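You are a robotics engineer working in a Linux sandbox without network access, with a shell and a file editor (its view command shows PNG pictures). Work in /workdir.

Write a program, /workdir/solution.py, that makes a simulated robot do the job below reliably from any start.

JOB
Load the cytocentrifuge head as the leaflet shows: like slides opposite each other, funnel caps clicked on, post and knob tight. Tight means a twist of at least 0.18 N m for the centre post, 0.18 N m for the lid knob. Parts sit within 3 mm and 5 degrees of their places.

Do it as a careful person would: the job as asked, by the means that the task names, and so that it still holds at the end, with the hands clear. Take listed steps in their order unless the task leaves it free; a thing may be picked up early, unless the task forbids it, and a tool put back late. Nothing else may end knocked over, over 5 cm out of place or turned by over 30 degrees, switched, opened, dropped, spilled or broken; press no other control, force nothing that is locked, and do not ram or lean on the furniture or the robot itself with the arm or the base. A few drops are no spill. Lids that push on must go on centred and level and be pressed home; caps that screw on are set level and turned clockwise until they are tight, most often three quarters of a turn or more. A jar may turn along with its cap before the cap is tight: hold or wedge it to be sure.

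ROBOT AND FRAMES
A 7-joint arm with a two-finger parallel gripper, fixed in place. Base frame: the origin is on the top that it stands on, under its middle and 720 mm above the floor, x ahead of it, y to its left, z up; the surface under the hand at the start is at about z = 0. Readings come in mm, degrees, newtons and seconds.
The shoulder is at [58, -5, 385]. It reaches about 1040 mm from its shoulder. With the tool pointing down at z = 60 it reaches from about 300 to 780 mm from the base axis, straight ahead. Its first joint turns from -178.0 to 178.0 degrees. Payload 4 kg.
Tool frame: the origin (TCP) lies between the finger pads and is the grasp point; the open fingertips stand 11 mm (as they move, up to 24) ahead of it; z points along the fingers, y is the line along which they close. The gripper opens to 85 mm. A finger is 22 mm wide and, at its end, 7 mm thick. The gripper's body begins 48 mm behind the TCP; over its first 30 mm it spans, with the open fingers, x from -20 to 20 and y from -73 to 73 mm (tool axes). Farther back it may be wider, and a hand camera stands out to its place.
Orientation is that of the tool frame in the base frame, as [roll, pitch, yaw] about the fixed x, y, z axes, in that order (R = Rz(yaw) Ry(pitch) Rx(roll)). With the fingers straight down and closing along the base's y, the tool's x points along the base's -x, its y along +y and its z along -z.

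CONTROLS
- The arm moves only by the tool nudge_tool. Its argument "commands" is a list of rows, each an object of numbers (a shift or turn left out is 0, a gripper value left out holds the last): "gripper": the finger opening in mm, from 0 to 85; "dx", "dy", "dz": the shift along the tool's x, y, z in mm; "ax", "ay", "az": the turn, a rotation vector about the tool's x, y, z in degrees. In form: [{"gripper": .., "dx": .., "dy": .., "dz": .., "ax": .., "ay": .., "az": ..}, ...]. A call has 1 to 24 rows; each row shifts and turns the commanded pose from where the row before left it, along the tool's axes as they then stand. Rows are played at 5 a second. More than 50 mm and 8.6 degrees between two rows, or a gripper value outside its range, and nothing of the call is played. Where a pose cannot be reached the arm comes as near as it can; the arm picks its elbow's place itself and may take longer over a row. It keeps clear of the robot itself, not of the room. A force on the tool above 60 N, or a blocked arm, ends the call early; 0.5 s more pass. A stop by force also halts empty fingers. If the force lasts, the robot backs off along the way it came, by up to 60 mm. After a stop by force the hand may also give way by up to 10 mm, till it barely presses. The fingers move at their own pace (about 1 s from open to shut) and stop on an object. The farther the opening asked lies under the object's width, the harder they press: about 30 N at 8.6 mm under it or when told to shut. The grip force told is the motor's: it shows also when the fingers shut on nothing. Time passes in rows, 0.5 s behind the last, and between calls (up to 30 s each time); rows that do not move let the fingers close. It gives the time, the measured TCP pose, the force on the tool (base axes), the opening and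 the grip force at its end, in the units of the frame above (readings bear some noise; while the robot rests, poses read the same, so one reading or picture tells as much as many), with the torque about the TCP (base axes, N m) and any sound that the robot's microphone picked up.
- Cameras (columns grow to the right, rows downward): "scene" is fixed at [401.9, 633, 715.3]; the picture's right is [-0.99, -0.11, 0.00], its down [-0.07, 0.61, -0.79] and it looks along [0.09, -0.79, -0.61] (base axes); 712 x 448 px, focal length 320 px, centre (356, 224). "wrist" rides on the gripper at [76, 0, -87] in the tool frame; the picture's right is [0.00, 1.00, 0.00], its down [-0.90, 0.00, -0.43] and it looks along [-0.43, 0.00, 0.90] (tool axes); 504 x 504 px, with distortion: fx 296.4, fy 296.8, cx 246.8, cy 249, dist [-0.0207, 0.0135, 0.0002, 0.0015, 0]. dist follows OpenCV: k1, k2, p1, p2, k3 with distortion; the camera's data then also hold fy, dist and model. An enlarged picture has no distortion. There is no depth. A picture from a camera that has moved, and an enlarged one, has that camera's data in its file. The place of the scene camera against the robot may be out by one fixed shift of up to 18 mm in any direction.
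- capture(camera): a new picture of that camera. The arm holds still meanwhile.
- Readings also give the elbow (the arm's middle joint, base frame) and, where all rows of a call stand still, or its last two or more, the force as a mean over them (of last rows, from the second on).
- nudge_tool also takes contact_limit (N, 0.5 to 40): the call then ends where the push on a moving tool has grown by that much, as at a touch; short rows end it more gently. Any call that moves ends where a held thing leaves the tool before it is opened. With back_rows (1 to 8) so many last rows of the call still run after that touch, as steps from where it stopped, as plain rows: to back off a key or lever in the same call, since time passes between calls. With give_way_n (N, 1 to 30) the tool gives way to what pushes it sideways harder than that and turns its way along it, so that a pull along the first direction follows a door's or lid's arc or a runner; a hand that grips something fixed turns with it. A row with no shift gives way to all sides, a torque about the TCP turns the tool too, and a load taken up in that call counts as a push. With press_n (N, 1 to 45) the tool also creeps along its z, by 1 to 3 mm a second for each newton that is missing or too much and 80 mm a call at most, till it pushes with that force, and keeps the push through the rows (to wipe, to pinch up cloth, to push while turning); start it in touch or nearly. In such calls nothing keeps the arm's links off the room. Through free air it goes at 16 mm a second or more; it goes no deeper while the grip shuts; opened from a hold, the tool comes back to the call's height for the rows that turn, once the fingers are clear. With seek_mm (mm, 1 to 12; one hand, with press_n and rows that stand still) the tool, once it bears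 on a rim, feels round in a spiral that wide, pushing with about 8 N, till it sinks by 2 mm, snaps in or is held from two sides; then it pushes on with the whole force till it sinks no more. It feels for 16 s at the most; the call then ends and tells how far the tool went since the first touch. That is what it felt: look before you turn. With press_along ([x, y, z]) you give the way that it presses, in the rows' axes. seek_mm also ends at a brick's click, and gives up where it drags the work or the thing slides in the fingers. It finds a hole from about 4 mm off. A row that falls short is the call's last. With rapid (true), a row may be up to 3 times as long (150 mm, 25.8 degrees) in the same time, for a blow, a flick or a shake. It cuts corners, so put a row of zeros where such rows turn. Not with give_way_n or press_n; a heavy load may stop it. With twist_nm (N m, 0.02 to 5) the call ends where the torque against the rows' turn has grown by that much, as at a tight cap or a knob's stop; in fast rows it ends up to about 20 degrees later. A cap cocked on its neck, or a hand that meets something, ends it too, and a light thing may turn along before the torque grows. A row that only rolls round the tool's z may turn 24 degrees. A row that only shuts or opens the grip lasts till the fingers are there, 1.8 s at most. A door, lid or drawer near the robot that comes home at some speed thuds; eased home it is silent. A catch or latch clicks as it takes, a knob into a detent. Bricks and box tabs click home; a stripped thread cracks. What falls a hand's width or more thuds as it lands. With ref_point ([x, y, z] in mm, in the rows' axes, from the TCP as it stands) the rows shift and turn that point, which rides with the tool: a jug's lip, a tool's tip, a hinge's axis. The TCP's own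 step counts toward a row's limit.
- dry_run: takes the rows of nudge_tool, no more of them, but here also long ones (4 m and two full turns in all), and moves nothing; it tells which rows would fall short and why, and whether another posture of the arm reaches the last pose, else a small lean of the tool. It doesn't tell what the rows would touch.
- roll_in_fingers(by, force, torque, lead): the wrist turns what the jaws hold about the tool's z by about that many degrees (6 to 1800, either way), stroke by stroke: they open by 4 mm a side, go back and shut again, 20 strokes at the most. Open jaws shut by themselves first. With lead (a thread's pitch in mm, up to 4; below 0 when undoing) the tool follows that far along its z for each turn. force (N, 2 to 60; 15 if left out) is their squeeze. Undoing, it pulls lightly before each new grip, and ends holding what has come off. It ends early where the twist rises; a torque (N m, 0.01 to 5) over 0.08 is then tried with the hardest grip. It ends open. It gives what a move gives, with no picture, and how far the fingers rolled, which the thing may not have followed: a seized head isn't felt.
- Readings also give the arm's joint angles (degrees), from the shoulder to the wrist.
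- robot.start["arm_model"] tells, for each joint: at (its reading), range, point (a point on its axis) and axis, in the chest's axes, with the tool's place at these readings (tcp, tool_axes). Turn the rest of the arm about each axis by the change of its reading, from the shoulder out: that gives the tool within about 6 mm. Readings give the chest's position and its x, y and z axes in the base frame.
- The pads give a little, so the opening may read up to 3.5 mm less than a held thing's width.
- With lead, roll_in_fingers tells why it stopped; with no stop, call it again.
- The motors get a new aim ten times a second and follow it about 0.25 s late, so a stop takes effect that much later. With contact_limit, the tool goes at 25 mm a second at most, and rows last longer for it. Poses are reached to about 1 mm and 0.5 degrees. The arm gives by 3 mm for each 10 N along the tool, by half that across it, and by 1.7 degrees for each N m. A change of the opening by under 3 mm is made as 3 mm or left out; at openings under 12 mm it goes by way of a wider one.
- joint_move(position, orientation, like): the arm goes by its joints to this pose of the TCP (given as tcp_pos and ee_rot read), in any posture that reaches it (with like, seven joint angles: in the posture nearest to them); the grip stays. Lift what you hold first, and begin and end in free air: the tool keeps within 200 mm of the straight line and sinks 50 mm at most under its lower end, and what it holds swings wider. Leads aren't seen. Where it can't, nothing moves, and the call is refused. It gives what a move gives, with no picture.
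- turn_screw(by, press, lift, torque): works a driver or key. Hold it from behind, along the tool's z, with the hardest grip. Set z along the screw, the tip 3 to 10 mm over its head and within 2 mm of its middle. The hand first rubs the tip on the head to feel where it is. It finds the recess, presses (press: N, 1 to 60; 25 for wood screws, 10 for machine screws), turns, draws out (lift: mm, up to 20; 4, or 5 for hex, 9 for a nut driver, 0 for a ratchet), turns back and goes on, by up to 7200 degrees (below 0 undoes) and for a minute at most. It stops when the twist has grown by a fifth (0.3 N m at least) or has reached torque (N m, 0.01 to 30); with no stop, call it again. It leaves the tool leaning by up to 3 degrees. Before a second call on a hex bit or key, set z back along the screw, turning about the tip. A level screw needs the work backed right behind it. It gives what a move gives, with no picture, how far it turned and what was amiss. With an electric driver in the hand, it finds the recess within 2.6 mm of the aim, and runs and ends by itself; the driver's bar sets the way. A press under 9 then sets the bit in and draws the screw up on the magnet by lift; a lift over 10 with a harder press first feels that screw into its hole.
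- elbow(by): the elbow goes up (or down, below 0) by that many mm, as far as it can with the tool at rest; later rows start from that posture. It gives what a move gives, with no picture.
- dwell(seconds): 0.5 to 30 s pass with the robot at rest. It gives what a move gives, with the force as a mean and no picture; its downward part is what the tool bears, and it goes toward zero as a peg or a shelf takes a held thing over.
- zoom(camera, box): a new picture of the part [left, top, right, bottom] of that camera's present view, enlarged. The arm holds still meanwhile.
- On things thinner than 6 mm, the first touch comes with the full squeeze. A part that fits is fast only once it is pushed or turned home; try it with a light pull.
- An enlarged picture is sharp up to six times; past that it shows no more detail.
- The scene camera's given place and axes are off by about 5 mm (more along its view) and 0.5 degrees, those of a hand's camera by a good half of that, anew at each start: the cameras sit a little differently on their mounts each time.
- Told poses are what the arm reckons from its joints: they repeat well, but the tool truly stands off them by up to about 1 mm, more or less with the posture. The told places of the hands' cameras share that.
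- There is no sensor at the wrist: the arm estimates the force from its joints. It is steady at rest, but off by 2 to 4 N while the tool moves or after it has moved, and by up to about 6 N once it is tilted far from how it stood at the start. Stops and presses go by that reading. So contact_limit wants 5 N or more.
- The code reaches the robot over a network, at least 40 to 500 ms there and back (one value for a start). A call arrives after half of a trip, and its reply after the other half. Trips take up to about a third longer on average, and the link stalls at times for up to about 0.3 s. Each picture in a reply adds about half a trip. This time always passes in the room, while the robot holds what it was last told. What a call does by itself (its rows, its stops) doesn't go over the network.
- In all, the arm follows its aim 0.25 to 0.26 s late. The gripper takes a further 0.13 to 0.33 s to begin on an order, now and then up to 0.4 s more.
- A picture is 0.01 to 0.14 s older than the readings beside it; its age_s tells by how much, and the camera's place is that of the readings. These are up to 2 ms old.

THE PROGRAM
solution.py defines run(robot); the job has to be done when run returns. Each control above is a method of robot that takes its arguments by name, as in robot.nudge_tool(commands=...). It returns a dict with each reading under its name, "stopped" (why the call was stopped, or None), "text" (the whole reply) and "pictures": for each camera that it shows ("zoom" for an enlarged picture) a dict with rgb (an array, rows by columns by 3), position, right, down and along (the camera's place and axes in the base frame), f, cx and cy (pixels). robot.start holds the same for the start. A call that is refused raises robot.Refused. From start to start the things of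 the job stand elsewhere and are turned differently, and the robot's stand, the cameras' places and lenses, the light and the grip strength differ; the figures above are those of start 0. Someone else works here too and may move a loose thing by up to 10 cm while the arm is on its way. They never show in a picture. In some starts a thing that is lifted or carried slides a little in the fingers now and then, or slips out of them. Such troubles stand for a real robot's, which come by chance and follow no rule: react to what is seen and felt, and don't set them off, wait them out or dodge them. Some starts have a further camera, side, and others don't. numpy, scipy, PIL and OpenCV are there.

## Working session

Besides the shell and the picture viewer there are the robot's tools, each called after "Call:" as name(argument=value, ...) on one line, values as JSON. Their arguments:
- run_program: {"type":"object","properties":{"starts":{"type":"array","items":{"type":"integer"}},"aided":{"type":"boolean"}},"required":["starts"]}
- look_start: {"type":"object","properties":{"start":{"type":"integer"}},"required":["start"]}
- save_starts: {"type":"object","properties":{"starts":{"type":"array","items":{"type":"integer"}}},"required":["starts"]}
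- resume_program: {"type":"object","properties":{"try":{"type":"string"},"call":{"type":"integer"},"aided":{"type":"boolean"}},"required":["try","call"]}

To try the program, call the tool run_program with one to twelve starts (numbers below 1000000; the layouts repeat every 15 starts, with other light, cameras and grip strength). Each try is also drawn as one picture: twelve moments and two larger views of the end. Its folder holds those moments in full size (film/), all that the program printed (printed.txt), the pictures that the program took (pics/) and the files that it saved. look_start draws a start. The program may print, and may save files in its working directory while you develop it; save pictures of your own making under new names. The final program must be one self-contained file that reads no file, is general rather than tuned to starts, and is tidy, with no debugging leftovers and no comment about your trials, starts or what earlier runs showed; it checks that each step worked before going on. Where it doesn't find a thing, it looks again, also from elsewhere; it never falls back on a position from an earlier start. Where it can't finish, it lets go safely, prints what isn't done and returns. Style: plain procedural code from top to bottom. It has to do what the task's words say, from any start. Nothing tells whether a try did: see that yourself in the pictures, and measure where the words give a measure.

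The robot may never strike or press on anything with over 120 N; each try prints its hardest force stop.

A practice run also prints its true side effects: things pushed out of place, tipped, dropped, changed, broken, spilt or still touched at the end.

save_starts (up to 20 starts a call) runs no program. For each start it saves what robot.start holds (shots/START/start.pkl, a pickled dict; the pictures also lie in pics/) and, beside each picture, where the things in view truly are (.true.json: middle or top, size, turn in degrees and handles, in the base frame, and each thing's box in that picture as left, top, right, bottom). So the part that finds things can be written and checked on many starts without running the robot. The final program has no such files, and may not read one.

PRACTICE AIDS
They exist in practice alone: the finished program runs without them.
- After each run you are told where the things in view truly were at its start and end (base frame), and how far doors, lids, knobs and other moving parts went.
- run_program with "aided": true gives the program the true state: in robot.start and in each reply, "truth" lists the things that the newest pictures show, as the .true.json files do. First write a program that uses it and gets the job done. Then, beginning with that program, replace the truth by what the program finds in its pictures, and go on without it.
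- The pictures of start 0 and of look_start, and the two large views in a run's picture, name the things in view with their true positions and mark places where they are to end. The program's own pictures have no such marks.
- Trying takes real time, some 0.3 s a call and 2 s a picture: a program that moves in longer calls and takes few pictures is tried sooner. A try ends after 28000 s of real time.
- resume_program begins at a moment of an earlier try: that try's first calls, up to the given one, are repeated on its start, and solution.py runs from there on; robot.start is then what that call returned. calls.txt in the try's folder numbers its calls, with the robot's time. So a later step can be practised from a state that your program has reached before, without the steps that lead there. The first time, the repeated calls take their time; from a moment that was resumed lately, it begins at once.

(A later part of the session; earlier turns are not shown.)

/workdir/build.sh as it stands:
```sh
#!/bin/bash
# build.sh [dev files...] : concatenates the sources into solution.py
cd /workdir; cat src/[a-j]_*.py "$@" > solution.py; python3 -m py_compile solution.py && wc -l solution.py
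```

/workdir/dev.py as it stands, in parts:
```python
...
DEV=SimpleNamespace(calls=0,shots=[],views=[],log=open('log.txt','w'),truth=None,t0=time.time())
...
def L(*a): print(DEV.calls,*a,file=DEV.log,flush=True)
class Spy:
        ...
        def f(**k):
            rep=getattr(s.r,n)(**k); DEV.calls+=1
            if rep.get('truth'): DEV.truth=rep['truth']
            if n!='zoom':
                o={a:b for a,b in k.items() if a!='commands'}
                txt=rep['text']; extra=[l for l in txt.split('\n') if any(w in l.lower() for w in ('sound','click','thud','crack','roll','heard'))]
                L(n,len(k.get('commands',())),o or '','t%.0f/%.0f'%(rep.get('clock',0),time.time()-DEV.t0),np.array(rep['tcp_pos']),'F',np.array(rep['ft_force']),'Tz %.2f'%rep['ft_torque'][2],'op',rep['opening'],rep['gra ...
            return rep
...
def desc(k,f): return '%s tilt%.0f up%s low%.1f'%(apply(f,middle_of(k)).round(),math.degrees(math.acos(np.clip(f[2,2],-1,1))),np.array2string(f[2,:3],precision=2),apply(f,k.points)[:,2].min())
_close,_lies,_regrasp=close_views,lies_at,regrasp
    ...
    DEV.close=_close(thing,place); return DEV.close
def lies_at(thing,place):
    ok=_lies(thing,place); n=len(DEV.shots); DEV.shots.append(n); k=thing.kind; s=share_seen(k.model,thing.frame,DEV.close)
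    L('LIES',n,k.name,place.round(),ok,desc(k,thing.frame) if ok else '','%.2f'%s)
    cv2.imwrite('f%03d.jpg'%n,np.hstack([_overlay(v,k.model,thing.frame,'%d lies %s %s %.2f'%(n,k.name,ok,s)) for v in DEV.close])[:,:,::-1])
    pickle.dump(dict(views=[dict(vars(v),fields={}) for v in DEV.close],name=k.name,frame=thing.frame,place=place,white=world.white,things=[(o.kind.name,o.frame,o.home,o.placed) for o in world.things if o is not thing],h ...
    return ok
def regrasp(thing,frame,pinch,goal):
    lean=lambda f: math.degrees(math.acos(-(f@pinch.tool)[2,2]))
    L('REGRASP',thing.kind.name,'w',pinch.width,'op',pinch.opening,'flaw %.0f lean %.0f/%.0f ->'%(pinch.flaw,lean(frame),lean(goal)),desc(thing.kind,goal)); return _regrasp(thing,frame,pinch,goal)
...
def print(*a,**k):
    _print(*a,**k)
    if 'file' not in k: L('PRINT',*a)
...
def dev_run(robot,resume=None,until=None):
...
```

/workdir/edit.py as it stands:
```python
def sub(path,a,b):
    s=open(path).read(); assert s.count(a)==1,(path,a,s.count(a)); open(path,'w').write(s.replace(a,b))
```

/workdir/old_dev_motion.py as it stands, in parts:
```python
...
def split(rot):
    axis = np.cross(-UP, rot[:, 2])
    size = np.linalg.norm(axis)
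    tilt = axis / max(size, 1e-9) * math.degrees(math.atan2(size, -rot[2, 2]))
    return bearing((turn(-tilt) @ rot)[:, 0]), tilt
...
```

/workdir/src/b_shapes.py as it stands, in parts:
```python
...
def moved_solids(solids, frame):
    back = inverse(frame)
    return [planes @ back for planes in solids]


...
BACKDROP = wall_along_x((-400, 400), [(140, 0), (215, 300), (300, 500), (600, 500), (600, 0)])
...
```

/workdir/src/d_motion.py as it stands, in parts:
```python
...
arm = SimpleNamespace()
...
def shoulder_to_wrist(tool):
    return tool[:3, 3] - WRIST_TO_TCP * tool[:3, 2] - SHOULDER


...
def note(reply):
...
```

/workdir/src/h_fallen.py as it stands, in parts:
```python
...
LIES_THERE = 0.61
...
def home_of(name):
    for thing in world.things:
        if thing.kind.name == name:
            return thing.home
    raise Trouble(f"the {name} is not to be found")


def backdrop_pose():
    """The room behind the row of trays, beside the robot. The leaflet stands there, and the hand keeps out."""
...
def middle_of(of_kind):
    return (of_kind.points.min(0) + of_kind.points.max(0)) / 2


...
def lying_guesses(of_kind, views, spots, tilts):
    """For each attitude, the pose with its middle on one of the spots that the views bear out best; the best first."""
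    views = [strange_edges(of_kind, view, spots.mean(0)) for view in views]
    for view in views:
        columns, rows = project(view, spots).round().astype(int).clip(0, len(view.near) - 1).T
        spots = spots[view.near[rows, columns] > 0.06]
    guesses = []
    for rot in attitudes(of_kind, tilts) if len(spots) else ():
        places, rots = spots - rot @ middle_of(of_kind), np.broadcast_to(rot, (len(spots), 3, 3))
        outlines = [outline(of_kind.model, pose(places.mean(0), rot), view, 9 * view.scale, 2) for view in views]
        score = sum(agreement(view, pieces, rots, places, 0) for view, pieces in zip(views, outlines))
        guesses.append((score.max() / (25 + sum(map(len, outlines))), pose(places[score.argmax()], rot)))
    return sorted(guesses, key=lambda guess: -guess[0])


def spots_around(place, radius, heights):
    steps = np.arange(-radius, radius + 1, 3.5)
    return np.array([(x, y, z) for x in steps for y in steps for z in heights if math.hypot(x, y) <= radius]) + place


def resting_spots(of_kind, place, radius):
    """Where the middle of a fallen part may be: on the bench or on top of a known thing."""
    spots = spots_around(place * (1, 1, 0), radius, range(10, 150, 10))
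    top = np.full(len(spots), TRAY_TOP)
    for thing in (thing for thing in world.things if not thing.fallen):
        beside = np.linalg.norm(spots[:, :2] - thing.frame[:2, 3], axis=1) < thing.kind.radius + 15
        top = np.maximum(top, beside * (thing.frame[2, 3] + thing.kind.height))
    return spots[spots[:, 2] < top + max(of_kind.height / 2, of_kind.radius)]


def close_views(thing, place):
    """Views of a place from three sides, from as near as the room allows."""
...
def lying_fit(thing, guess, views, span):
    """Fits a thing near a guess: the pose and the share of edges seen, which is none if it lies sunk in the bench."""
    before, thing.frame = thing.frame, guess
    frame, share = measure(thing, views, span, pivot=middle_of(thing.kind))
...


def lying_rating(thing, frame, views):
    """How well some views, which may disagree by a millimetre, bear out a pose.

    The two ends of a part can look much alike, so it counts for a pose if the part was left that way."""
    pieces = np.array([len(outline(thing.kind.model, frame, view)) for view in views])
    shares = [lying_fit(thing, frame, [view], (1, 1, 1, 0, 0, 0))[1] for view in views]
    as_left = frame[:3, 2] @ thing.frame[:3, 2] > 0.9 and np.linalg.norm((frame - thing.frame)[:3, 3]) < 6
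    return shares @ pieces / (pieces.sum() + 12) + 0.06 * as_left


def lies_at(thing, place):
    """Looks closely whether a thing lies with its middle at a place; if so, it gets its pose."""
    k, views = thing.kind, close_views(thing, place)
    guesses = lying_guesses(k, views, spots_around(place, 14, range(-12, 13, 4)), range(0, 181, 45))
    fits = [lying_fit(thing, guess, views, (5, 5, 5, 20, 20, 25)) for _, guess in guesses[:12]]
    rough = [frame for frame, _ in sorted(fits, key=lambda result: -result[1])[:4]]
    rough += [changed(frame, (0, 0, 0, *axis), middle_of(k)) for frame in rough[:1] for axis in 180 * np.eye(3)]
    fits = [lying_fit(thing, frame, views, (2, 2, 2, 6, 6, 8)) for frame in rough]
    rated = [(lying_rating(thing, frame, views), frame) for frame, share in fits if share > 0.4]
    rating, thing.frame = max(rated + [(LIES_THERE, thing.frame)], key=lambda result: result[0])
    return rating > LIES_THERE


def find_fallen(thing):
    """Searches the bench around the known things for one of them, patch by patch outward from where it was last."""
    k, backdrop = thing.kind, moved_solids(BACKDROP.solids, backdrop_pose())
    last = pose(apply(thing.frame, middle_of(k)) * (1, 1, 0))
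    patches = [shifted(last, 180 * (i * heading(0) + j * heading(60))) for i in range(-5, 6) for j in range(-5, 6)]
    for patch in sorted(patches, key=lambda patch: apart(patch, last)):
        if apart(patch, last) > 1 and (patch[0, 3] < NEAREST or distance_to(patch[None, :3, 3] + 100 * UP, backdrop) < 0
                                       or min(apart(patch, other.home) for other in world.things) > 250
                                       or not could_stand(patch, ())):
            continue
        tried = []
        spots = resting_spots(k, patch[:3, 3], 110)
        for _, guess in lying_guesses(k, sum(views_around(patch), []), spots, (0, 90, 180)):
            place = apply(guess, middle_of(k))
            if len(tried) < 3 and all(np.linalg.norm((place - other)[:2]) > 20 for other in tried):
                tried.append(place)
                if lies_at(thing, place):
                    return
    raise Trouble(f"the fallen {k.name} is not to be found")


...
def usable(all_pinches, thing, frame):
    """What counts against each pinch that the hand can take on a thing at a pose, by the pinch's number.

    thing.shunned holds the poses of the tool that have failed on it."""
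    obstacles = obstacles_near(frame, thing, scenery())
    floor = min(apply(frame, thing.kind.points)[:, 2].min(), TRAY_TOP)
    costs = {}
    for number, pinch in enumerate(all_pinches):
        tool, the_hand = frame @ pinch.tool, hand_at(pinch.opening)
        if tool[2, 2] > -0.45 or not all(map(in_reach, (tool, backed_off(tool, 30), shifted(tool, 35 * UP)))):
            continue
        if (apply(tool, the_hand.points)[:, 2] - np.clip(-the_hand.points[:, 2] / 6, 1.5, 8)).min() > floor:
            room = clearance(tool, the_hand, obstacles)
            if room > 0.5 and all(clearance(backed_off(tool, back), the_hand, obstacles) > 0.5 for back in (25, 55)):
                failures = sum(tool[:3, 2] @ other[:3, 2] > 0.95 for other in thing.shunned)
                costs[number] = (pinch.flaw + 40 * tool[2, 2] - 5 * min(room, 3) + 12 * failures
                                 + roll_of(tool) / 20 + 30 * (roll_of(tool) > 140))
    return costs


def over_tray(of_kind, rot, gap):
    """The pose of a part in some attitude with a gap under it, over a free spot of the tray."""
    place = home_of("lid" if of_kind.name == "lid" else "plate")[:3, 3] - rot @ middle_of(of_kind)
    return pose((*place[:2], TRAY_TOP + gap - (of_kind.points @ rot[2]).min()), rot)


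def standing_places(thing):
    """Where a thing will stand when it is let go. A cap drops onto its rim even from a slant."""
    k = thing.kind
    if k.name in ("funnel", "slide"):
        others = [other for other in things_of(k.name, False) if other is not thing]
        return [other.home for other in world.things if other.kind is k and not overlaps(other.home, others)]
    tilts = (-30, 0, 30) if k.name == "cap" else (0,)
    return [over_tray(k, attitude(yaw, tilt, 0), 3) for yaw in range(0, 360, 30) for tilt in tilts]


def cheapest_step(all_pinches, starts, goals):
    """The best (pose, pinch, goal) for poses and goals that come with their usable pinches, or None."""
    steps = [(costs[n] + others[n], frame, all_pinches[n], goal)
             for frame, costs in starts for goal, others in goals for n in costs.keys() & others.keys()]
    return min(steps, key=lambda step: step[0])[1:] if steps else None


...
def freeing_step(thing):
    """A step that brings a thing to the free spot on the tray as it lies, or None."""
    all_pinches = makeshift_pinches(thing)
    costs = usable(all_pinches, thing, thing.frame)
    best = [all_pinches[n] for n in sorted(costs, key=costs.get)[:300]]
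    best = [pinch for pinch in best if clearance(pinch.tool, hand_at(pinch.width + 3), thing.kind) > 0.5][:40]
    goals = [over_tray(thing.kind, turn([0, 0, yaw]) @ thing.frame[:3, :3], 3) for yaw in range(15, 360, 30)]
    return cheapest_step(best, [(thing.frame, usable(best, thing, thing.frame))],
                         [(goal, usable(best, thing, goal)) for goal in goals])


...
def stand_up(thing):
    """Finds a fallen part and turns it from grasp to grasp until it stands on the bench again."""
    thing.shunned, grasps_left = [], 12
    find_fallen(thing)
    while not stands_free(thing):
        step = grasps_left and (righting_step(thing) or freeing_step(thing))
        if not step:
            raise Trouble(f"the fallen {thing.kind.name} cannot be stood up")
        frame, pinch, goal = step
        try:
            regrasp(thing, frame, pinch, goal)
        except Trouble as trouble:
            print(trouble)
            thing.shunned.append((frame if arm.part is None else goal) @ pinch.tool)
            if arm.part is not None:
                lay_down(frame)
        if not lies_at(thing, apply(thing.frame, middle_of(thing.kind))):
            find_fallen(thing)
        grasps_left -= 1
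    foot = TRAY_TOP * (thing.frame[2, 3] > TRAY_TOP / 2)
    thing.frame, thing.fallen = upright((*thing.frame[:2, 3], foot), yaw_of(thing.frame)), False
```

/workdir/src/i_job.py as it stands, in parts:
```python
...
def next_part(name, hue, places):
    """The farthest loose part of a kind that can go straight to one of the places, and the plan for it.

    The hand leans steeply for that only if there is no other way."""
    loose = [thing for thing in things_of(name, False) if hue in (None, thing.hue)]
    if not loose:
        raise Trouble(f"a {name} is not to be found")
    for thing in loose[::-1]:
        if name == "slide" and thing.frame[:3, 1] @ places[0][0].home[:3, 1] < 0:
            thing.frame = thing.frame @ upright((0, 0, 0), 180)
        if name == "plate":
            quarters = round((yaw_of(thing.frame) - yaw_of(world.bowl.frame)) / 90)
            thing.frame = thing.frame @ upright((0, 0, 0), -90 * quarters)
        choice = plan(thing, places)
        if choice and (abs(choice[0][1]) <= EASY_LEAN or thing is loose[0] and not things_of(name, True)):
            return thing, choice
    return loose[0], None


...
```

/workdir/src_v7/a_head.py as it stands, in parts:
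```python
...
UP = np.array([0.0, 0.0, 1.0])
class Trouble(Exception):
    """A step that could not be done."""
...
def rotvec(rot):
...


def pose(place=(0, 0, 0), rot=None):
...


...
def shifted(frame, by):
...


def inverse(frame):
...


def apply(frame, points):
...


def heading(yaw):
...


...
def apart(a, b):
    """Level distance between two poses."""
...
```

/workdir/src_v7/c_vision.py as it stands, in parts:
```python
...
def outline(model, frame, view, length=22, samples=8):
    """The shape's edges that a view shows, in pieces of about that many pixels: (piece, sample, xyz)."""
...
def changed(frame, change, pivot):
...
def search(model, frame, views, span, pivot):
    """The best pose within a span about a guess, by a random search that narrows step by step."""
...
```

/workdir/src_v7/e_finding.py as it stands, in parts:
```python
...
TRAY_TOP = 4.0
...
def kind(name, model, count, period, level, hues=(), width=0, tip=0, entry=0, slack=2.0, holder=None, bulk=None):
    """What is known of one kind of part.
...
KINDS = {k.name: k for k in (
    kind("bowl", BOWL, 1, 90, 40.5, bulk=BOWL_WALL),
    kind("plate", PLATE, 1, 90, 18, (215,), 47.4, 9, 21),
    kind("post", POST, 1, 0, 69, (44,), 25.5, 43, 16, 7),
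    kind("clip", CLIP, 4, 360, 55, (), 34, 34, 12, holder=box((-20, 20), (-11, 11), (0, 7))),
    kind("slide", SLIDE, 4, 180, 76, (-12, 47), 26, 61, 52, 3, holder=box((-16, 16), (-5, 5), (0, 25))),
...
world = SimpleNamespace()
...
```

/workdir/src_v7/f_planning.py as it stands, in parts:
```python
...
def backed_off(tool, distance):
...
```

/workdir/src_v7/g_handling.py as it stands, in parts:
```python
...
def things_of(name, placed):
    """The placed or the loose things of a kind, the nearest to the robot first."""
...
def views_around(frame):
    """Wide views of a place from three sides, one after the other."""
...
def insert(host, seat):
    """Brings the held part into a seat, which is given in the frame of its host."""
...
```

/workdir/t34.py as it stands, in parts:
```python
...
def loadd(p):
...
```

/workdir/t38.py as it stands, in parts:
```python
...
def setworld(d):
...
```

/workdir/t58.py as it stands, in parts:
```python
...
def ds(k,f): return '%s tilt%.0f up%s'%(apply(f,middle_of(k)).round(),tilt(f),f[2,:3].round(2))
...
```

```bash
cd /workdir && sed -n '/^230 REGRASP/,/^237 /p' runs/039_start63/log.txt | cut -c1-230; sed -n '/^273 REGRASP/,/^291 /p' runs/039_start63/log.txt | cut -c1-230;  sed -n '/^234 REGRASP/,/^240 /p' runs/039_start73/log.txt | cut -c1-230; cp runs/039_start73/f334.jpg v/a.jpg
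```

```text
230 REGRASP clip w 34 op 43.0 flaw -1 lean 30/60 -> [352. 130.  36.] tilt0 up[0. 0. 1.] low7.0
231 nudge_tool 22  t802/964 [381.1 146.5  79.1] F [-1.  -2.4 -2.7] Tz -0.24 op 43.2 0.0 J [20 56 -9 94 10 60 -5] 
232 nudge_tool 5 {'contact_limit': 12} t806/966 [357.6 133.   31.8] F [-1.1 -1.7 -2.2] Tz -0.09 op 42.8 0.0 J [21 61 -8 99 11 51 -5] 
233 nudge_tool 3  t808/968 [357.8 132.9  31.2] F [-1.2 -1.7 -2.4] Tz 0.01 op 34.0 34.5 J [21 61 -8 98 11 51 -5] 
234 nudge_tool 7  t810/970 [357.6 132.8  66.4] F [-2.  -2.4 -3.2] Tz -0.08 op 34.0 35.2 J [20 56 -8 99 10 55 -5] 
235 nudge_tool 13  t814/973 [357.8 133.3 380.4] F [-1.3 -2.1 -2.9] Tz 0.06 op 34.0 35.2 J [ 18  27 -11  85   5  99  -1] 
235 PRINT it found no way there; nothing moved
236 nudge_tool 24  t820/980 [334.6 139.3 295.5] F [ 3.9 -1.5 -5. ] Tz -0.03 op 0.0 21.3 J [  53   36  -38  136   66   86 -176] stopped in row 23: the held thing left the tool; the commanded pose is now the measured one heard: thud
236 PRINT the clip has slipped out of the fingers
237 nudge_tool 22  t826/983 [370.9 138.6 445.2] F [ 0.2 -1.5 -3. ] Tz 0.19 op 84.8 0.1 J [44  4 22 96 -2 81  2] 
273 REGRASP clip w 34 op 43.0 flaw -1 lean 45/45 -> [352. 130.  36.] tilt0 up[0. 0. 1.] low7.0
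274 nudge_tool 24  t1000/1200 [313.  154.1 190.2] F [ 1.7 -0.1 -3.5] Tz -0.02 op 43.2 0.1 J [113  45  65 144 -24  10 -49] 
275 nudge_tool 8  t1006/1203 [311.1 154.7  98.4] F [ 2.9  0.1 -2.9] Tz -0.16 op 43.2 0.1 J [ 109   66   44  140   65    2 -175] 
276 nudge_tool 24  t1012/1206 [311.4 155.1 190.6] F [ 0.6  0.4 -3. ] Tz 0.03 op 43.2 0.0 J [-47  48 -66 141  49  13  13] 
277 nudge_tool 24  t1018/1209 [311.4 155.1 190.4] F [-1.3 -2.4 -1.5] Tz 0.17 op 43.2 0.0 J [ 10  71 -68  96  48 105 147] 
278 nudge_tool 16  t1022/1211 [311.1 154.7  69.1] F [ 2.6 -2.4 -1.9] Tz 0.15 op 43.2 0.0 J [ 39  81 -51 136  94  98 157] 
279 nudge_tool 5 {'contact_limit': 12} t1026/1213 [344.4 135.8  29.1] F [ 2.9 -0.2 -2.5] Tz -0.09 op 43.2 0.2 J [ 33  85 -44 134 105  96 159] 
280 nudge_tool 3  t1028/1215 [344.3 135.9  29.2] F [ 2.8  0.1 -2.1] Tz -0.11 op 34.0 34.4 J [ 33  85 -44 134 105  96 159] 
281 nudge_tool 7  t1031/1218 [344.3 136.   64. ] F [ 3.1 -0.2 -5. ] Tz -0.11 op 34.0 34.8 J [ 33  80 -47 137 100  96 161] 
282 nudge_tool 13  t1034/1221 [342.5 135.1 249.1] F [ 2.8 -0.6 -4.2] Tz -0.06 op 34.0 35.1 J [ 19  67 -90 138  71 117 175] 
282 PRINT it found no way there; nothing moved
283 elbow 0 {'by': 200} t1035/1222 [342.4 135.2 248.9] F [ 2.8 -0.9 -4.3] Tz -0.05 op 34.0 35.0 J [ 19  67 -90 138  71 117 175] 
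284 nudge_tool 24  t1041/1228 [353.7 133.2 249.2] F [ 0.3  0.3 -3.5] Tz 0.00 op 34.0 35.3 J [-27  50 -85 116  49  72 108] 
285 nudge_tool 24  t1047/1234 [366.2 131.8 249.1] F [-0.6 -3.2 -3.9] Tz 0.00 op 34.0 34.9 J [  8  45 -34  90  21  88 -12] 
286 nudge_tool 13  t1051/1237 [369.  130.6 115.8] F [-0.1 -1.3 -1.9] Tz 0.09 op 34.0 34.4 J [  0  64 -25  84   8  79 -25] 
287 nudge_tool 24 {'contact_limit': 9} t1056/1242 [369.2 130.8  53.9] F [-0.7 -0.8 -2.6] Tz -0.05 op 34.0 34.8 J [  1  71 -23  82   9  74 -24] 
288 nudge_tool 14 {'contact_limit': 9} t1060/1245 [368.7 130.7  43.9] F [-0.7 -3.5 -1.6] Tz -0.16 op 34.0 35.2 J [  1  72 -22  82  10  73 -24] stopped in row 11: the force on the tool changed by as much as was asked; the commanded
289 nudge_tool 3  t1062/1247 [368.8 130.7  43.9] F [-0.6 -3.8 -1.8] Tz -0.15 op 43.2 0.1 J [  1  72 -22  82  10  73 -24] 
290 nudge_tool 4  t1064/1247 [407.6 130.5  83.4] F [ 0.5 -2.8 -1.5] Tz -0.15 op 43.2 0.1 J [  2  70 -23  74   9  82 -23] 
291 nudge_tool 15  t1068/1249 [370.7 139.  188.3] F [-0.1 -0.4 -3.4] Tz -0.06 op 85.1 0.1 J [  2  28 -29 123  24  34 -24] 
234 REGRASP clip w 34 op 43.0 flaw -1 lean 30/60 -> [302.  83.  36.] tilt0 up[0. 0. 1.] low7.0
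235 elbow 0 {'by': 200} t773/943 [369.4 113.7 165.5] F [0.6 0.2 0.9] Tz -0.12 op 85.1 0.0 J [  5  29 -19 126  20  27  77] 
236 nudge_tool 24  t779/946 [381.7  71.3 190.1] F [-1.1  1.   1.6] Tz -0.11 op 43.3 0.1 J [ 10  35  15 111 -26  58 -16] 
237 nudge_tool 11  t782/948 [385.8  60.4  79.2] F [1.1 0.7 1. ] Tz 0.11 op 43.3 0.1 J [ -6  50  12 123 -62  42  -6] 
238 nudge_tool 5 {'contact_limit': 12} t784/953 [383.8  73.8  56.8] F [-1.1  0.7  4.3] Tz -0.06 op 43.7 0.5 J [ -6  53   9 123 -66  38  -2] stopped in row 3: the force on the tool changed by as much as was asked; the commanded pos
239 nudge_tool 3  t785/954 [384.2  60.2  79. ] F [0.2 0.7 0.2] Tz 0.01 op 43.3 0.0 J [ -6  50  11 123 -62  41  -5] 
239 PRINT the fingers met something on their way to the clip
240 nudge_tool 22  t790/957 [400.3  98.3 167.6] F [ 0.1 -0.3  3.3] Tz -0.01 op 84.7 0.1 J [ 20  29   6 123  -6  29   7] 
```

View /workdir/v/a.jpg

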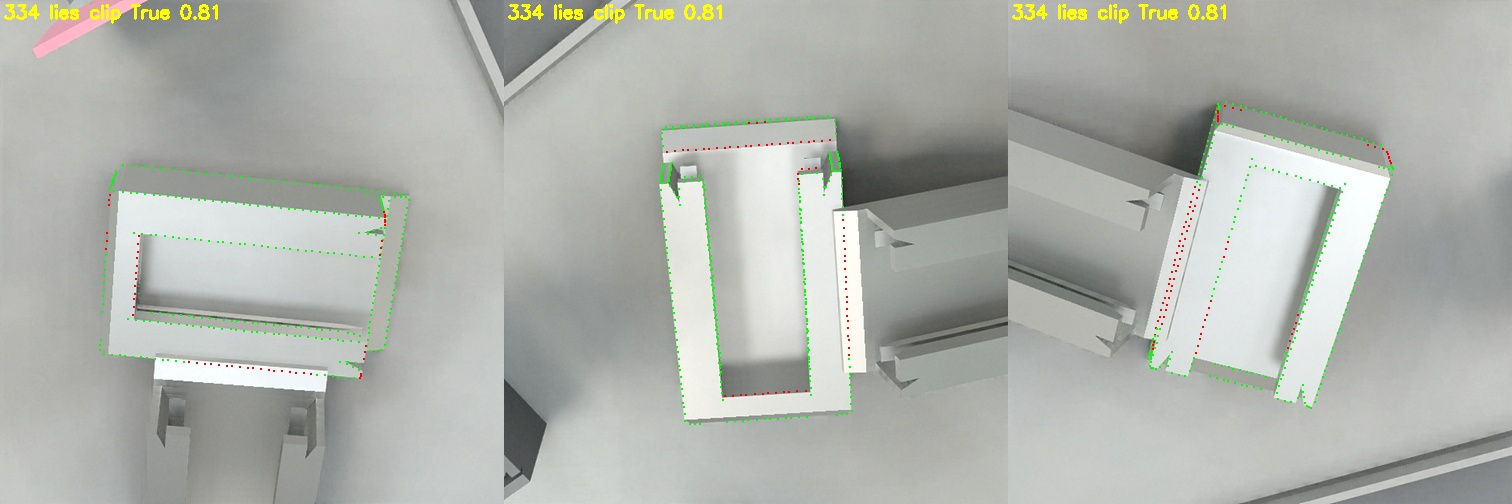

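```bash
cd /workdir && rm -rf src_v8 && cp -r src src_v8 && cat edit.py && sed -n 70,177p src/e_finding.py
```

```text
def sub(path,a,b):
    s=open(path).read(); assert s.count(a)==1,(path,a,s.count(a)); open(path,'w').write(s.replace(a,b))
    height, width = view.image.shape[:2]
    corners = unproject(view, [(0, 0), (width, 0), (0, height), (width, height)], level)
    low = np.max([corners.min(0)[:2], view.camera[:2, 3] - 450, (-100, -750)], 0)
    high = np.min([corners.max(0)[:2], view.camera[:2, 3] + 450, (1100, 750)], 0)
    if (high - low).min() < 30:
        return []
    grid = np.dstack(np.meshgrid(np.arange(low[0], high[0], MAP_STEP), np.arange(low[1], high[1], MAP_STEP), level))
    pixels = project(view, grid).astype(np.float32)
    flat = SimpleNamespace(image=cv2.remap(view.image, pixels, None, cv2.INTER_LINEAR, borderMode=cv2.BORDER_REFLECT),
                           fields={})
    shown = inside(view, pixels, 2)
    field = edge_field(flat, 1).astype(np.float32) * shown[..., None]
    if of_kind.hues:
        coloured = sum(hue_mask(flat.image, hue) for hue in of_kind.hues) * shown
        shown = cv2.blur(coloured.astype(np.float32), (17, 17) if of_kind.name != "slide" else (5, 5)) > 0.2
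    if not shown.any():
        return []
    half = len(filters[0]) // 2
    field = np.pad(field, ((half, half), (half, half), (0, 0)))
    answers = np.array([cv2.matchTemplate(field, kernel, cv2.TM_CCORR) for kernel in filters.values()])
    score = answers.max(0) * shown
    peaks = np.argwhere((score == cv2.dilate(score, np.ones((15, 15)))) & (score > 0.12))
    return [(score[r, c], grid[r, c], list(filters)[answers[:, r, c].argmax()]) for r, c in peaks]


def best_views(views, point, count):
    """The views that look most steeply down on a point, each from another place."""
    chosen = []
    for view in sorted(views, key=lambda view: np.linalg.norm(view.camera[:2, 3] - point[:2])):
        if (len(chosen) < count and all(apart(view.camera, other.camera) > 10 for other in chosen)
                and inside(view, project(view, point), 14)):
            chosen.append(view)
    return chosen


def overlaps(frame, things):
    return any(apart(frame, thing.frame) < max(24, thing.kind.radius) for thing in things)


def could_stand(frame, taken):
    """Whether a place is within reach, free, and, once other things are known, beside the head."""
    return (NEAREST < apart(frame, pose(SHOULDER)) < FARTHEST and not overlaps(frame, taken)
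            and (not taken or apart(frame, world.bowl.frame) < AROUND_HEAD))


def colour_shares(of_kind, rots, places, views):
    """For each of the kind's hues and each trial pose: the share of spots just under its level that show it."""
    spots = np.array([(x * of_kind.width, 0, of_kind.level - z) for x in (-0.4, -0.2, 0, 0.2, 0.4) for z in (2, 6, 10)])
    points = np.einsum("nij,pj->npi", rots, spots) + places[:, None]
    colours = np.hstack([cv2.remap(view.image, project(view, points).astype(np.float32), None, cv2.INTER_LINEAR)
                         for view in views])
    return np.array([hue_mask(colours, hue).mean(1) for hue in of_kind.hues])


def rough_fit(of_kind, guess, views):
    """The pose within a few mm of a guess that the views bear out best, and its score."""
    steps = np.array([(x, y, 0, 0, 0, a) for x in range(-8, 9, 2) for y in range(-8, 9, 2) for a in (-6, 0, 6)])
    rots, places = varied(guess, steps, np.zeros(3))
    outlines = [outline(of_kind.resting, guess, view, 12, 2) for view in views]
    score = sum(agreement(view, pieces, rots, places, 1) for view, pieces in zip(views, outlines))
    score = score / (10 + sum(map(len, outlines)))
    if of_kind.hues:
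        score = score + colour_shares(of_kind, rots, places, views).max(0) / 2
    return score.max(), pose(places[score.argmax()], rots[score.argmax()])


def candidates(of_kind, views, taken, foot):
    """Rough poses where a thing of a kind may stand, the likeliest first, each with the views that show it."""
    middle, filters = templates(of_kind)
    seen = [s for view in views for s in sightings(of_kind, filters, view, foot + of_kind.level)]
    tried, guesses = [], []
    for _, place, yaw in sorted(seen, key=lambda s: -s[0]):
        yaws = {"bowl": (-30, 0, 30), "funnel": range(0, 360, 20), "clip": (yaw, yaw + 180)}.get(of_kind.name, (yaw,))
        if len(guesses) * len(yaws) > 400:
            break
        if not could_stand(pose(place), taken) or any(
                np.linalg.norm(place - other) < 7 and abs(wrap(yaw - turned, 180)) < 8 for other, turned in tried):
            continue
        tried.append((place, yaw))
        near = best_views(views, place, 3)
        if near:
            trials = [rough_fit(of_kind, upright(place, trial) @ pose(-middle), near) for trial in yaws]
            guesses.append((*max(trials, key=lambda trial: trial[0]), near))
    return [(guess, middle, near) for _, guess, near in sorted(guesses, key=lambda g: -g[0])]


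def detect(of_kind, views, count, taken=(), foot=TRAY_TOP):
    """What the views show of standing things of a kind, the likeliest first, away from the things taken.

    A find is sure if two views bear it out well. The search ends at so many sure ones."""
    found, tries = [], 0
    for guess, middle, near in candidates(of_kind, views, taken, foot):
        if tries >= 3 * count + 6 or sum(thing.sure for thing in found) >= count:
            break
        if overlaps(guess, [thing for thing in found if thing.share > 0.7]):
            continue
        tries += 1
        frame, share = fit(of_kind.resting, guess, near, (3, 3, 0, 0, 0, 15 * bool(of_kind.period)), middle)
        hue = None
        if of_kind.hues:
            colours = colour_shares(of_kind, frame[None, :3, :3], frame[None, :3, 3], near)[:, 0]
            share, hue = (share + colours.max()) / 2, of_kind.hues[colours.argmax()]
        share *= 1 if len(near) > 1 else 0.85
        if share > 0.42:
            found.append(SimpleNamespace(kind=of_kind, frame=frame, home=frame, share=share, sure=share > 0.86,
                                         hue=hue, placed=False, fallen=False))
    found.sort(key=lambda thing: -thing.share)
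    return [thing for i, thing in enumerate(found) if not overlaps(thing.frame, found[:i])]
```

```bash
cd /workdir && cat > /tmp/e1.py <<'E'
import sys; sys.path.insert(0,'/workdir')
from edit import sub
H='src/h_fallen.py'
sub(H,'''    """Where the middle of a fallen part may be: on the bench or on top of a known thing."""
    spots = spots_around(place * (1, 1, 0), radius, range(10, 150, 10))
''','''    """Where the middle of a fallen part may be: on the bench before the backdrop, or on top of a known thing."""
    spots = spots_around(place * (1, 1, 0), radius, range(10, 150, 10))
    planes = moved_solids(BACKDROP.solids, backdrop_pose())[0]
    spots = spots[(spots @ planes[:, :3].T + planes[:, 3]).max(1) > -10]
''')
sub(H,'''def find_fallen(thing):''','''def thinned(of_kind, frames, most):
    """Of the poses that have their middles at about one place, keeps only the first few."""
    places = np.array([apply(frame, middle_of(of_kind))[:2] for frame in frames])
    return [frame for n, frame in enumerate(frames) if sum(np.linalg.norm(places[:n] - places[n], axis=1) < 20) < most]


def likely_poses(thing, patch):
    """The few poses on a patch of the bench that wide views bear out best for a fallen thing."""
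    k, views = thing.kind, sum(views_around(patch), [])
    guesses = thinned(k, lying_guesses(k, views, resting_spots(k, patch[:3, 3], 110), (0, 90, 180)), 3)
    return thinned(k, best_fits(thing, guesses[:40], views, (5, 5, 8, 20, 20, 25)), 1)[:3]


def find_fallen(thing):''')
sub(H,'''        tried = []
        spots = resting_spots(k, patch[:3, 3], 110)
        for _, guess in lying_guesses(k, sum(views_around(patch), []), spots, (0, 90, 180)):
            place = apply(guess, middle_of(k))
            if len(tried) < 3 and all(np.linalg.norm((place - other)[:2]) > 20 for other in tried):
                tried.append(place)
                if lies_at(thing, place):
                    return
''','''        if any(lies_at(thing, frame) for frame in likely_poses(thing, patch)):
            return
''')
sub(H,'''    return sorted(guesses, key=lambda guess: -guess[0])
''','''    return [frame for _, frame in sorted(guesses, key=lambda guess: -guess[0])]
''')
sub(H,'''def lying_rating(''','''def best_fits(thing, guesses, views, span):
    """The poses that fit fairly well near some guesses, the best first."""
    fits = [lying_fit(thing, guess, views, span) for guess in guesses]
    return [frame for frame, share in sorted(fits, key=lambda result: -result[1]) if share > 0.4]


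def lying_rating(''')
a=open(H).read(); i=a.index('def lies_at'); j=a.index('def thinned')
a=a[:i]+'''def lies_at(thing, guess):
    """Looks closely whether a thing lies about where a guess has it, in any attitude; if so, it gets its pose."""
    k, place = thing.kind, apply(guess, middle_of(thing.kind))
    views = close_views(thing, place)
    guesses = lying_guesses(k, views, spots_around(place, 14, range(-16, 17, 4)), range(0, 181, 45))
    rough = best_fits(thing, [guess] + guesses[:12], views, (5, 5, 5, 20, 20, 25))[:4]
    rough += [changed(frame, (0, 0, 0, *axis), middle_of(k)) for frame in rough[:1] for axis in 180 * np.eye(3)]
    rated = [(lying_rating(thing, frame, views), frame) for frame in best_fits(thing, rough, views, (2, 2, 2, 6, 6, 8))]
    rating, thing.frame = max(rated + [(LIES_THERE, thing.frame)], key=lambda result: result[0])
    return rating > LIES_THERE


'''+a[j:]
open(H,'w').write(a)
sub(H,'''        if not lies_at(thing, apply(thing.frame, middle_of(thing.kind))):''','''        if not lies_at(thing, thing.frame):''')
sub(H,'''def over_tray(of_kind, rot, gap):
    """The pose of a part in some attitude with a gap under it, over a free spot of the tray."""
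    place = home_of("lid" if of_kind.name == "lid" else "plate")[:3, 3] - rot @ middle_of(of_kind)
    return pose((*place[:2], TRAY_TOP + gap - (of_kind.points @ rot[2]).min()), rot)
''','''def over_tray(thing, rot, gap):
    """The pose of a thing in some attitude with a gap under it, over a free spot of the tray."""
    k, home = thing.kind, home_of("lid" if thing.kind.name == "lid" else "plate")
    spot = max([home] + [shifted(home, 62 * heading(side)) for side in range(0, 360, 60)],
               key=lambda spot: min(60, *(apart(spot, other.frame) for other in world.things if other is not thing)))
    place = spot[:3, 3] - rot @ middle_of(k)
    return pose((*place[:2], TRAY_TOP + gap - (k.points @ rot[2]).min()), rot)
''')
a=open(H).read(); a=a.replace('over_tray(k, ','over_tray(thing, ').replace('over_tray(thing.kind, ','over_tray(thing, '); open(H,'w').write(a)
sub(H,'''        if tool[2, 2] > -0.45 or not all(map(in_reach, (tool, backed_off(tool, 30), shifted(tool, 35 * UP)))):
            continue
''','''        way = (tool, backed_off(tool, 30), shifted(tool, 35 * UP))
        failures = sum(tool[:3, 2] @ other[:3, 2] > 0.95 and apart(tool, other) < 30 for other in thing.shunned)
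        if tool[2, 2] > -0.45 or failures > 1 or not all(map(in_reach, way)):
            continue
''')
sub(H,'''                failures = sum(tool[:3, 2] @ other[:3, 2] > 0.95 for other in thing.shunned)
                costs[number] = (pinch.flaw + 40 * tool[2, 2] - 5 * min(room, 3) + 12 * failures
''','''                cramped = max(0, 360 - np.linalg.norm(shoulder_to_wrist(tool)[:2]))
                costs[number] = (pinch.flaw + 40 * tool[2, 2] - 5 * min(room, 3) + 12 * failures + cramped / 10
''')
sub(H,'''    steps = [(costs[n] + others[n], frame, all_pinches[n], goal)
''','''    steps = [(costs[n] + others[n] + np.linalg.norm(rotvec(inverse(frame) @ goal)) / 12, frame, all_pinches[n], goal)
''')
J='src/i_job.py'
sub(J,'''    The hand leans steeply for that only if there is no other way."""
    loose = [thing for thing in things_of(name, False) if hue in (None, thing.hue)]
    if not loose:
        raise Trouble(f"a {name} is not to be found")
    for thing in loose[::-1]:
''','''    The hand leans steeply for that only if there is no other way. A part that has been stood up comes first."""
    loose = [thing for thing in things_of(name, False) if hue in (None, thing.hue)]
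    if not loose:
        raise Trouble(f"a {name} is not to be found")
    for thing in sorted(loose[::-1], key=lambda thing: apart(thing.frame, thing.home) < 30):
''')
sub('dev.py','''def lies_at(thing,place):
    ok=_lies(thing,place);''','''def lies_at(thing,guess):
    place=apply(guess,middle_of(thing.kind)); was=thing.frame; ok=_lies(thing,guess);''')
sub('dev.py','frame=thing.frame,place=place,white','frame=thing.frame,place=place,guess=guess,was=was,shunned=getattr(thing,"shunned",[]),truth=DEV.truth,white')
sub('dev.py','math.acos(-(f@pinch.tool)[2,2])','math.acos(np.clip(-(f@pinch.tool)[2,2],-1,1))')
E
python3 /tmp/e1.py && ./build.sh && python3 lint.py; cat t43.py
```

```text
1844 solution.py
unused run
from t41 import *
def tilt(f): return math.degrees(math.acos(np.clip(f[2,2],-1,1)))
def stage(name):
    order=['plate','post','clip','slide','funnel','cap','lid','knob']
    for t in world.things:
        t.fallen=False
        if t.kind.name in order[:order.index(name)]:
            t.placed=True; k=t.kind.name; B=world.bowl.frame; i=[o for o in world.things if o.kind is t.kind]; i=[j for j,o in enumerate(i) if o is t][0]
            P=B@pose((0,0,12)); C=P@POCKETS[i]
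            t.frame={'plate':P,'post':P@pose((0,0,24.5)),'clip':C,'slide':C@pose((0,4.2,6)),'funnel':C@pose((0,-2,6)),'cap':C@pose((0,-21,63.5)),'lid':B@pose((0,0,32))}[k]
def desc(f): return 'tilt%.0f up%s yaw%.0f'%(tilt(f),f[2,:3].round(1),bearing(f[:3,2]) if 20<tilt(f)<160 else yaw_of(f))
def chain(t):
    for i in range(6):
        t0=time.time()
        t.shunned=[]
        try: f,p,g=righting_step(t)
        except TypeError: print('   none %.0fs'%(time.time()-t0),flush=True); break
        print('  ',desc(f),'w',p.width,'flaw',p.flaw,'lean %.0f/%.0f'%(180-tilt(f@p.tool),180-tilt(g@p.tool)),'roll %.0f/%.0f'%(roll_of(f@p.tool),roll_of(g@p.tool)),'->',desc(g),g[:3,3].round(),'%.0fs'%(time.time()-t0),flush=True)
        t.frame=shifted(g,-3*UP)
        for laid,settled in ways_to_lie(t.kind):
            if np.allclose(attitude(0,*laid)[2],g[2,:3]): t.frame=over_tray(t.kind,g[:3,:3]@attitude(0,*laid).T@attitude(0,*settled[int(time.time())%len(settled)]),0)
        if tilt(g)<40: break
if __name__=='__main__':
  for a in sys.argv[1:]:
    n,name,ti,sp=a.split(':'); load(STATES[int(n)]); stage(name); t=things_of(name,False)[-1]; k=t.kind
    t.frame=over_tray(k,attitude(30,int(ti),int(sp)),0); print(a,len(pinches(k)))
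    chain(t)
```

```bash
cd /workdir && sed -i 's/over_tray(t.kind,/over_tray(t,/; s/over_tray(k,/over_tray(t,/' t43.py && cat t41.py | head -20; export OMP_NUM_THREADS=1 OPENBLAS_NUM_THREADS=1; (timeout 560 python3 t43.py 3:clip:90:0 3:clip:90:180 13:clip:90:0 13:funnel:81:62 13:knob:180:0 > o1.txt 2>&1 & timeout 560 python3 t43.py 4:clip:90:0 4:funnel:90:180 1:funnel:89:81 4:knob:180:0 0:post:90:0 0:clip:180:0 > o2.txt 2>&1; wait); cat o1.txt o2.txt
```

```text
from t11 import *
import glob,time
STATES={}
for p in sorted(glob.glob('runs/0[23][258]_start*/state_found.pkl')):
    n=int(p.split('start')[1].split('/')[0]); STATES[n%15]=p
def load(p):
    w,a,_=pickle.load(open(p,'rb')); vars(world).update(w); vars(arm).update(a)
    for t in world.things: t.kind=KINDS[t.kind]
if __name__=='__main__':
  for n,p in sorted(STATES.items()):
    load(p)
    pl=things_of('plate',False)[0]; lid=things_of('lid',False)[0]
    fs=things_of('funnel',False)
    print(n,'plate',pl.frame[:2,3].round(),'bowl',world.bowl.frame[:2,3].round(),'lid',lid.frame[:2,3].round(),'funnels',[(round(apart(f.frame,pose(SHOULDER))),round(wrap(yaw_of(f.frame)+90-azimuth(f.frame)))) for f in fs],
      'post',[t.frame[:2,3].round() for t in things_of('post',False)])
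3:clip:90:0 864
   tilt90 up[0. 1. 0.] yaw-60 w 34 flaw -1 lean 45/45 roll 98/23 -> tilt0 up[0. 0. 1.] yaw-90 [353. 131.   7.] 5s
3:clip:90:180 864
   tilt90 up[ 0. -1.  0.] yaw-60 w 34 flaw -1 lean 45/45 roll 98/23 -> tilt0 up[0. 0. 1.] yaw90 [353. 131.   7.] 5s
13:clip:90:0 864
   tilt90 up[0. 1. 0.] yaw-60 w 34 flaw -1 lean 45/45 roll 103/18 -> tilt0 up[0. 0. 1.] yaw-90 [302.  83.   7.] 4s
13:funnel:81:62 1508
   tilt81 up[0.9 0.5 0.2] yaw-60 w 21 flaw -1 lean 22/60 roll 72/10 -> tilt0 up[0. 0. 1.] yaw132 [ 893. -255.    4.] 0s
13:knob:180:0 432
   tilt180 up[-0.  0. -1.] yaw105 w 34 flaw -6 lean 30/60 roll 4/82 -> tilt90 up[0. 1. 0.] yaw-60 [297.  93.  24.] 11s
   tilt90 up[ 0. -1.  0.] yaw-60 w 34 flaw -12 lean 45/45 roll 104/69 -> tilt0 up[0. 0. 1.] yaw180 [302.  83.   7.] 3s
4:clip:90:0 864
   tilt90 up[0. 1. 0.] yaw-60 w 34 flaw -12 lean 0/0 roll 79/19 -> tilt90 up[0. 1. 0.] yaw-0 [552. 175.  15.] 31s
   tilt90 up[0. 1. 0.] yaw-0 w 34 flaw -1 lean 30/60 roll 18/43 -> tilt0 up[0. 0. 1.] yaw150 [581. 175.   7.] 6s
4:funnel:90:180 1508
   tilt90 up[ 0. -1.  0.] yaw-60 w 21 flaw -13 lean 49/45 roll 115/34 -> tilt0 up[0. 0. 1.] yaw42 [ 278. -401.    4.] 2s
1:funnel:89:81 1508
   tilt89 up[1.  0.2 0. ] yaw-60 w 32 flaw -1 lean 45/45 roll 82/36 -> tilt0 up[0. 0. 1.] yaw132 [ 923. -206.    4.] 0s
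4:knob:180:0 432
   tilt180 up[ 0.  0. -1.] yaw-45 w 34 flaw -1 lean 45/45 roll 27/107 -> tilt90 up[0. 1. 0.] yaw90 [581. 164.  24.] 20s
   tilt90 up[0. 1. 0.] yaw90 w 34 flaw -18 lean 0/0 roll 109/11 -> tilt90 up[0. 1. 0.] yaw-150 [590. 181.  24.] 21s
   tilt90 up[ 0. -1.  0.] yaw-150 w 34 flaw -12 lean 45/45 roll 12/107 -> tilt0 up[0. 0. 1.] yaw0 [581. 175.   7.] 4s
0:post:90:0 432
   tilt90 up[ 0. -1.  0.] yaw-60 w 25.5 flaw -13 lean 45/45 roll 103/70 -> tilt0 up[0. 0. 1.] yaw180 [312.  78.   7.] 4s
0:clip:180:0 864
   tilt180 up[ 0.  0. -1.] yaw30 w 34 flaw -7 lean 60/30 roll 106/72 -> tilt90 up[0. 1. 0.] yaw-90 [312. 107.  15.] 22s
   tilt90 up[0. 1. 0.] yaw-90 w 34 flaw -1 lean 30/60 roll 106/81 -> tilt0 up[0. 0. 1.] yaw30 [312.  78.   7.] 4s
```

```bash
cd /workdir && cat > t60.py <<'E'
from t58 import *
import os
def jobs():
    out=[('039_start71',44,(424,-54,27))]
    for f in sorted(glob.glob('runs/03[4-9]*/log.txt')):
        r=f.split('/')[1]; seen=[]
        for l in open(f):
            if ' LIES ' in l and 'True' in l:
                key=re.search(r'True \[([^\]]*)\]',l).group(1).split(); key=np.array(key,float)
                if all(np.linalg.norm(key-s)>6 for s in seen): seen.append(key); out.append((r,int(l.split()[2]),None))
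    return out
def one(j):
    r,n,pl=j; d=loadd(f'runs/{r}/f{n:03d}.pkl'); setworld(d); k=KINDS[d['name']]
    for t in world.things: t.fallen=False
    t=SimpleNamespace(kind=k,frame=np.eye(4),home=d['home'],placed=False,fallen=True,shunned=[]); world.things.append(t)
    solution.close_views=lambda *a: d['views']; rec=[]
    def spy(thing,frame,views):
        v=lying_rating(thing,frame,views); rec.append((v,sum(len(outline(k.model,frame,w)) for w in views),frame)); return v
    solution.lying_rating=spy
    ok=lies_at(t,pose(np.array(d['place'] if pl is None else pl)-middle_of(k)))
    if not rec: return '%s %d none'%(r,n)
    a=max(rec,key=lambda x:x[0]); b=max(rec,key=lambda x:(x[0]-0.5)*x[1])
    s='%s %d %s %.2f n%d %s | was %s'%(r,n,k.name,a[0],a[1],ds(k,a[2]),ds(k,d['frame']))
    if a[2][:3,2]@b[2][:3,2]<0.95 or (k.period==360 and a[2][:3,1]@b[2][:3,1]<0.95): s+='\n     DIFF %.2f n%d %s'%(b[0],b[1],ds(k,b[2]))
    elif a[2][:3,2]@d['frame'][:3,2]>0.95 and a[0]>0.7: return ''
    return s
if __name__=='__main__':
    from multiprocessing import Pool
    J=jobs(); print(len(J),flush=True)
    with Pool(2) as p:
        for s in p.imap(one,J):
            if s: print(s,flush=True)
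E
export OMP_NUM_THREADS=1 OPENBLAS_NUM_THREADS=1; timeout 1500 python3 t60.py > o1.txt 2>&1; cat o1.txt
```

```text
41
039_start63 102 post 0.66 n196 [503.  39.  44.] tilt74 up[0.01 0.96 0.27] | was [503.  39.  44.] tilt74 up[0.01 0.96 0.27]
039_start66 337 clip 0.64 n176 [ 323. -271.   25.] tilt85 up[0.94 0.33 0.08] | was [ 323. -271.   25.] tilt85 up[0.94 0.33 0.08]
039_start79 519 knob 0.62 n111 [320. 155.  23.] tilt112 up[ 0.08  0.93 -0.37] | was [320. 155.  23.] tilt112 up[ 0.08  0.93 -0.37]
```

```bash
cd /workdir && cat > exp10.py <<'E'

# ======== experiment: the whole job, letting go of some parts in mid-carry
DROP=SimpleNamespace(rng=None,left=None,count=0)
CHANCE=dict(clip=0.12,funnel=0.7,knob=0.7,post=0.1,cap=0.0,plate=0.15,lid=0.3,slide=0)
_play,_take2=play,take
def take(thing,grasp):
    DROP.left=None
    if not thing.placed and not getattr(thing,'dropped',0) and DROP.rng.random()<CHANCE[thing.kind.name]:
        DROP.left=int(DROP.rng.integers(9,34)); thing.dropped=1
    return _take2(thing,grasp)
def play(rows,**o):
    if arm.part is None: DROP.left=DROP.left if sys._getframe(2).f_code.co_name in ('grip',) else None
    if arm.part is not None and DROP.left is not None and not o:
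        if DROP.left<len(rows):
            i,DROP.left=DROP.left,None
            rows=[dict(r) for r in rows[:i+2]]; rows[i]['gripper']=float(arm.opening+16)
            L('DROP',arm.part.kind.name,i)
            note(arm.robot.nudge_tool(commands=rows[:24])); arm.aim,arm.aim_known=arm.tool,False
            if i>=24: note(arm.robot.nudge_tool(commands=[{'gripper':float(arm.opening+16)}]))
            return _play([{'gripper':0.0},{'dz':0.0}]) or 'dropped'
        DROP.left-=len(rows)
    return _play(rows,**o)
_likely=likely_poses
def likely_poses(thing,patch):
    DROP.count+=1
    if DROP.count>28: raise RuntimeError('enough')
    r=_likely(thing,patch); L('PATCH',patch[:2,3].round(),*[desc(thing.kind,f) for f in r]); return r
def run(robot):
    DROP.rng=np.random.default_rng(int(np.array(robot.start['pictures']['wrist']['rgb']).sum())+1)
    dev_run(robot)
E
./build.sh dev.py exp10.py; df -h . | tail -1; du -sh runs
```

```text
1981 solution.py
/dev/vda        252G   24G   58G  29% /
22G	runs
```

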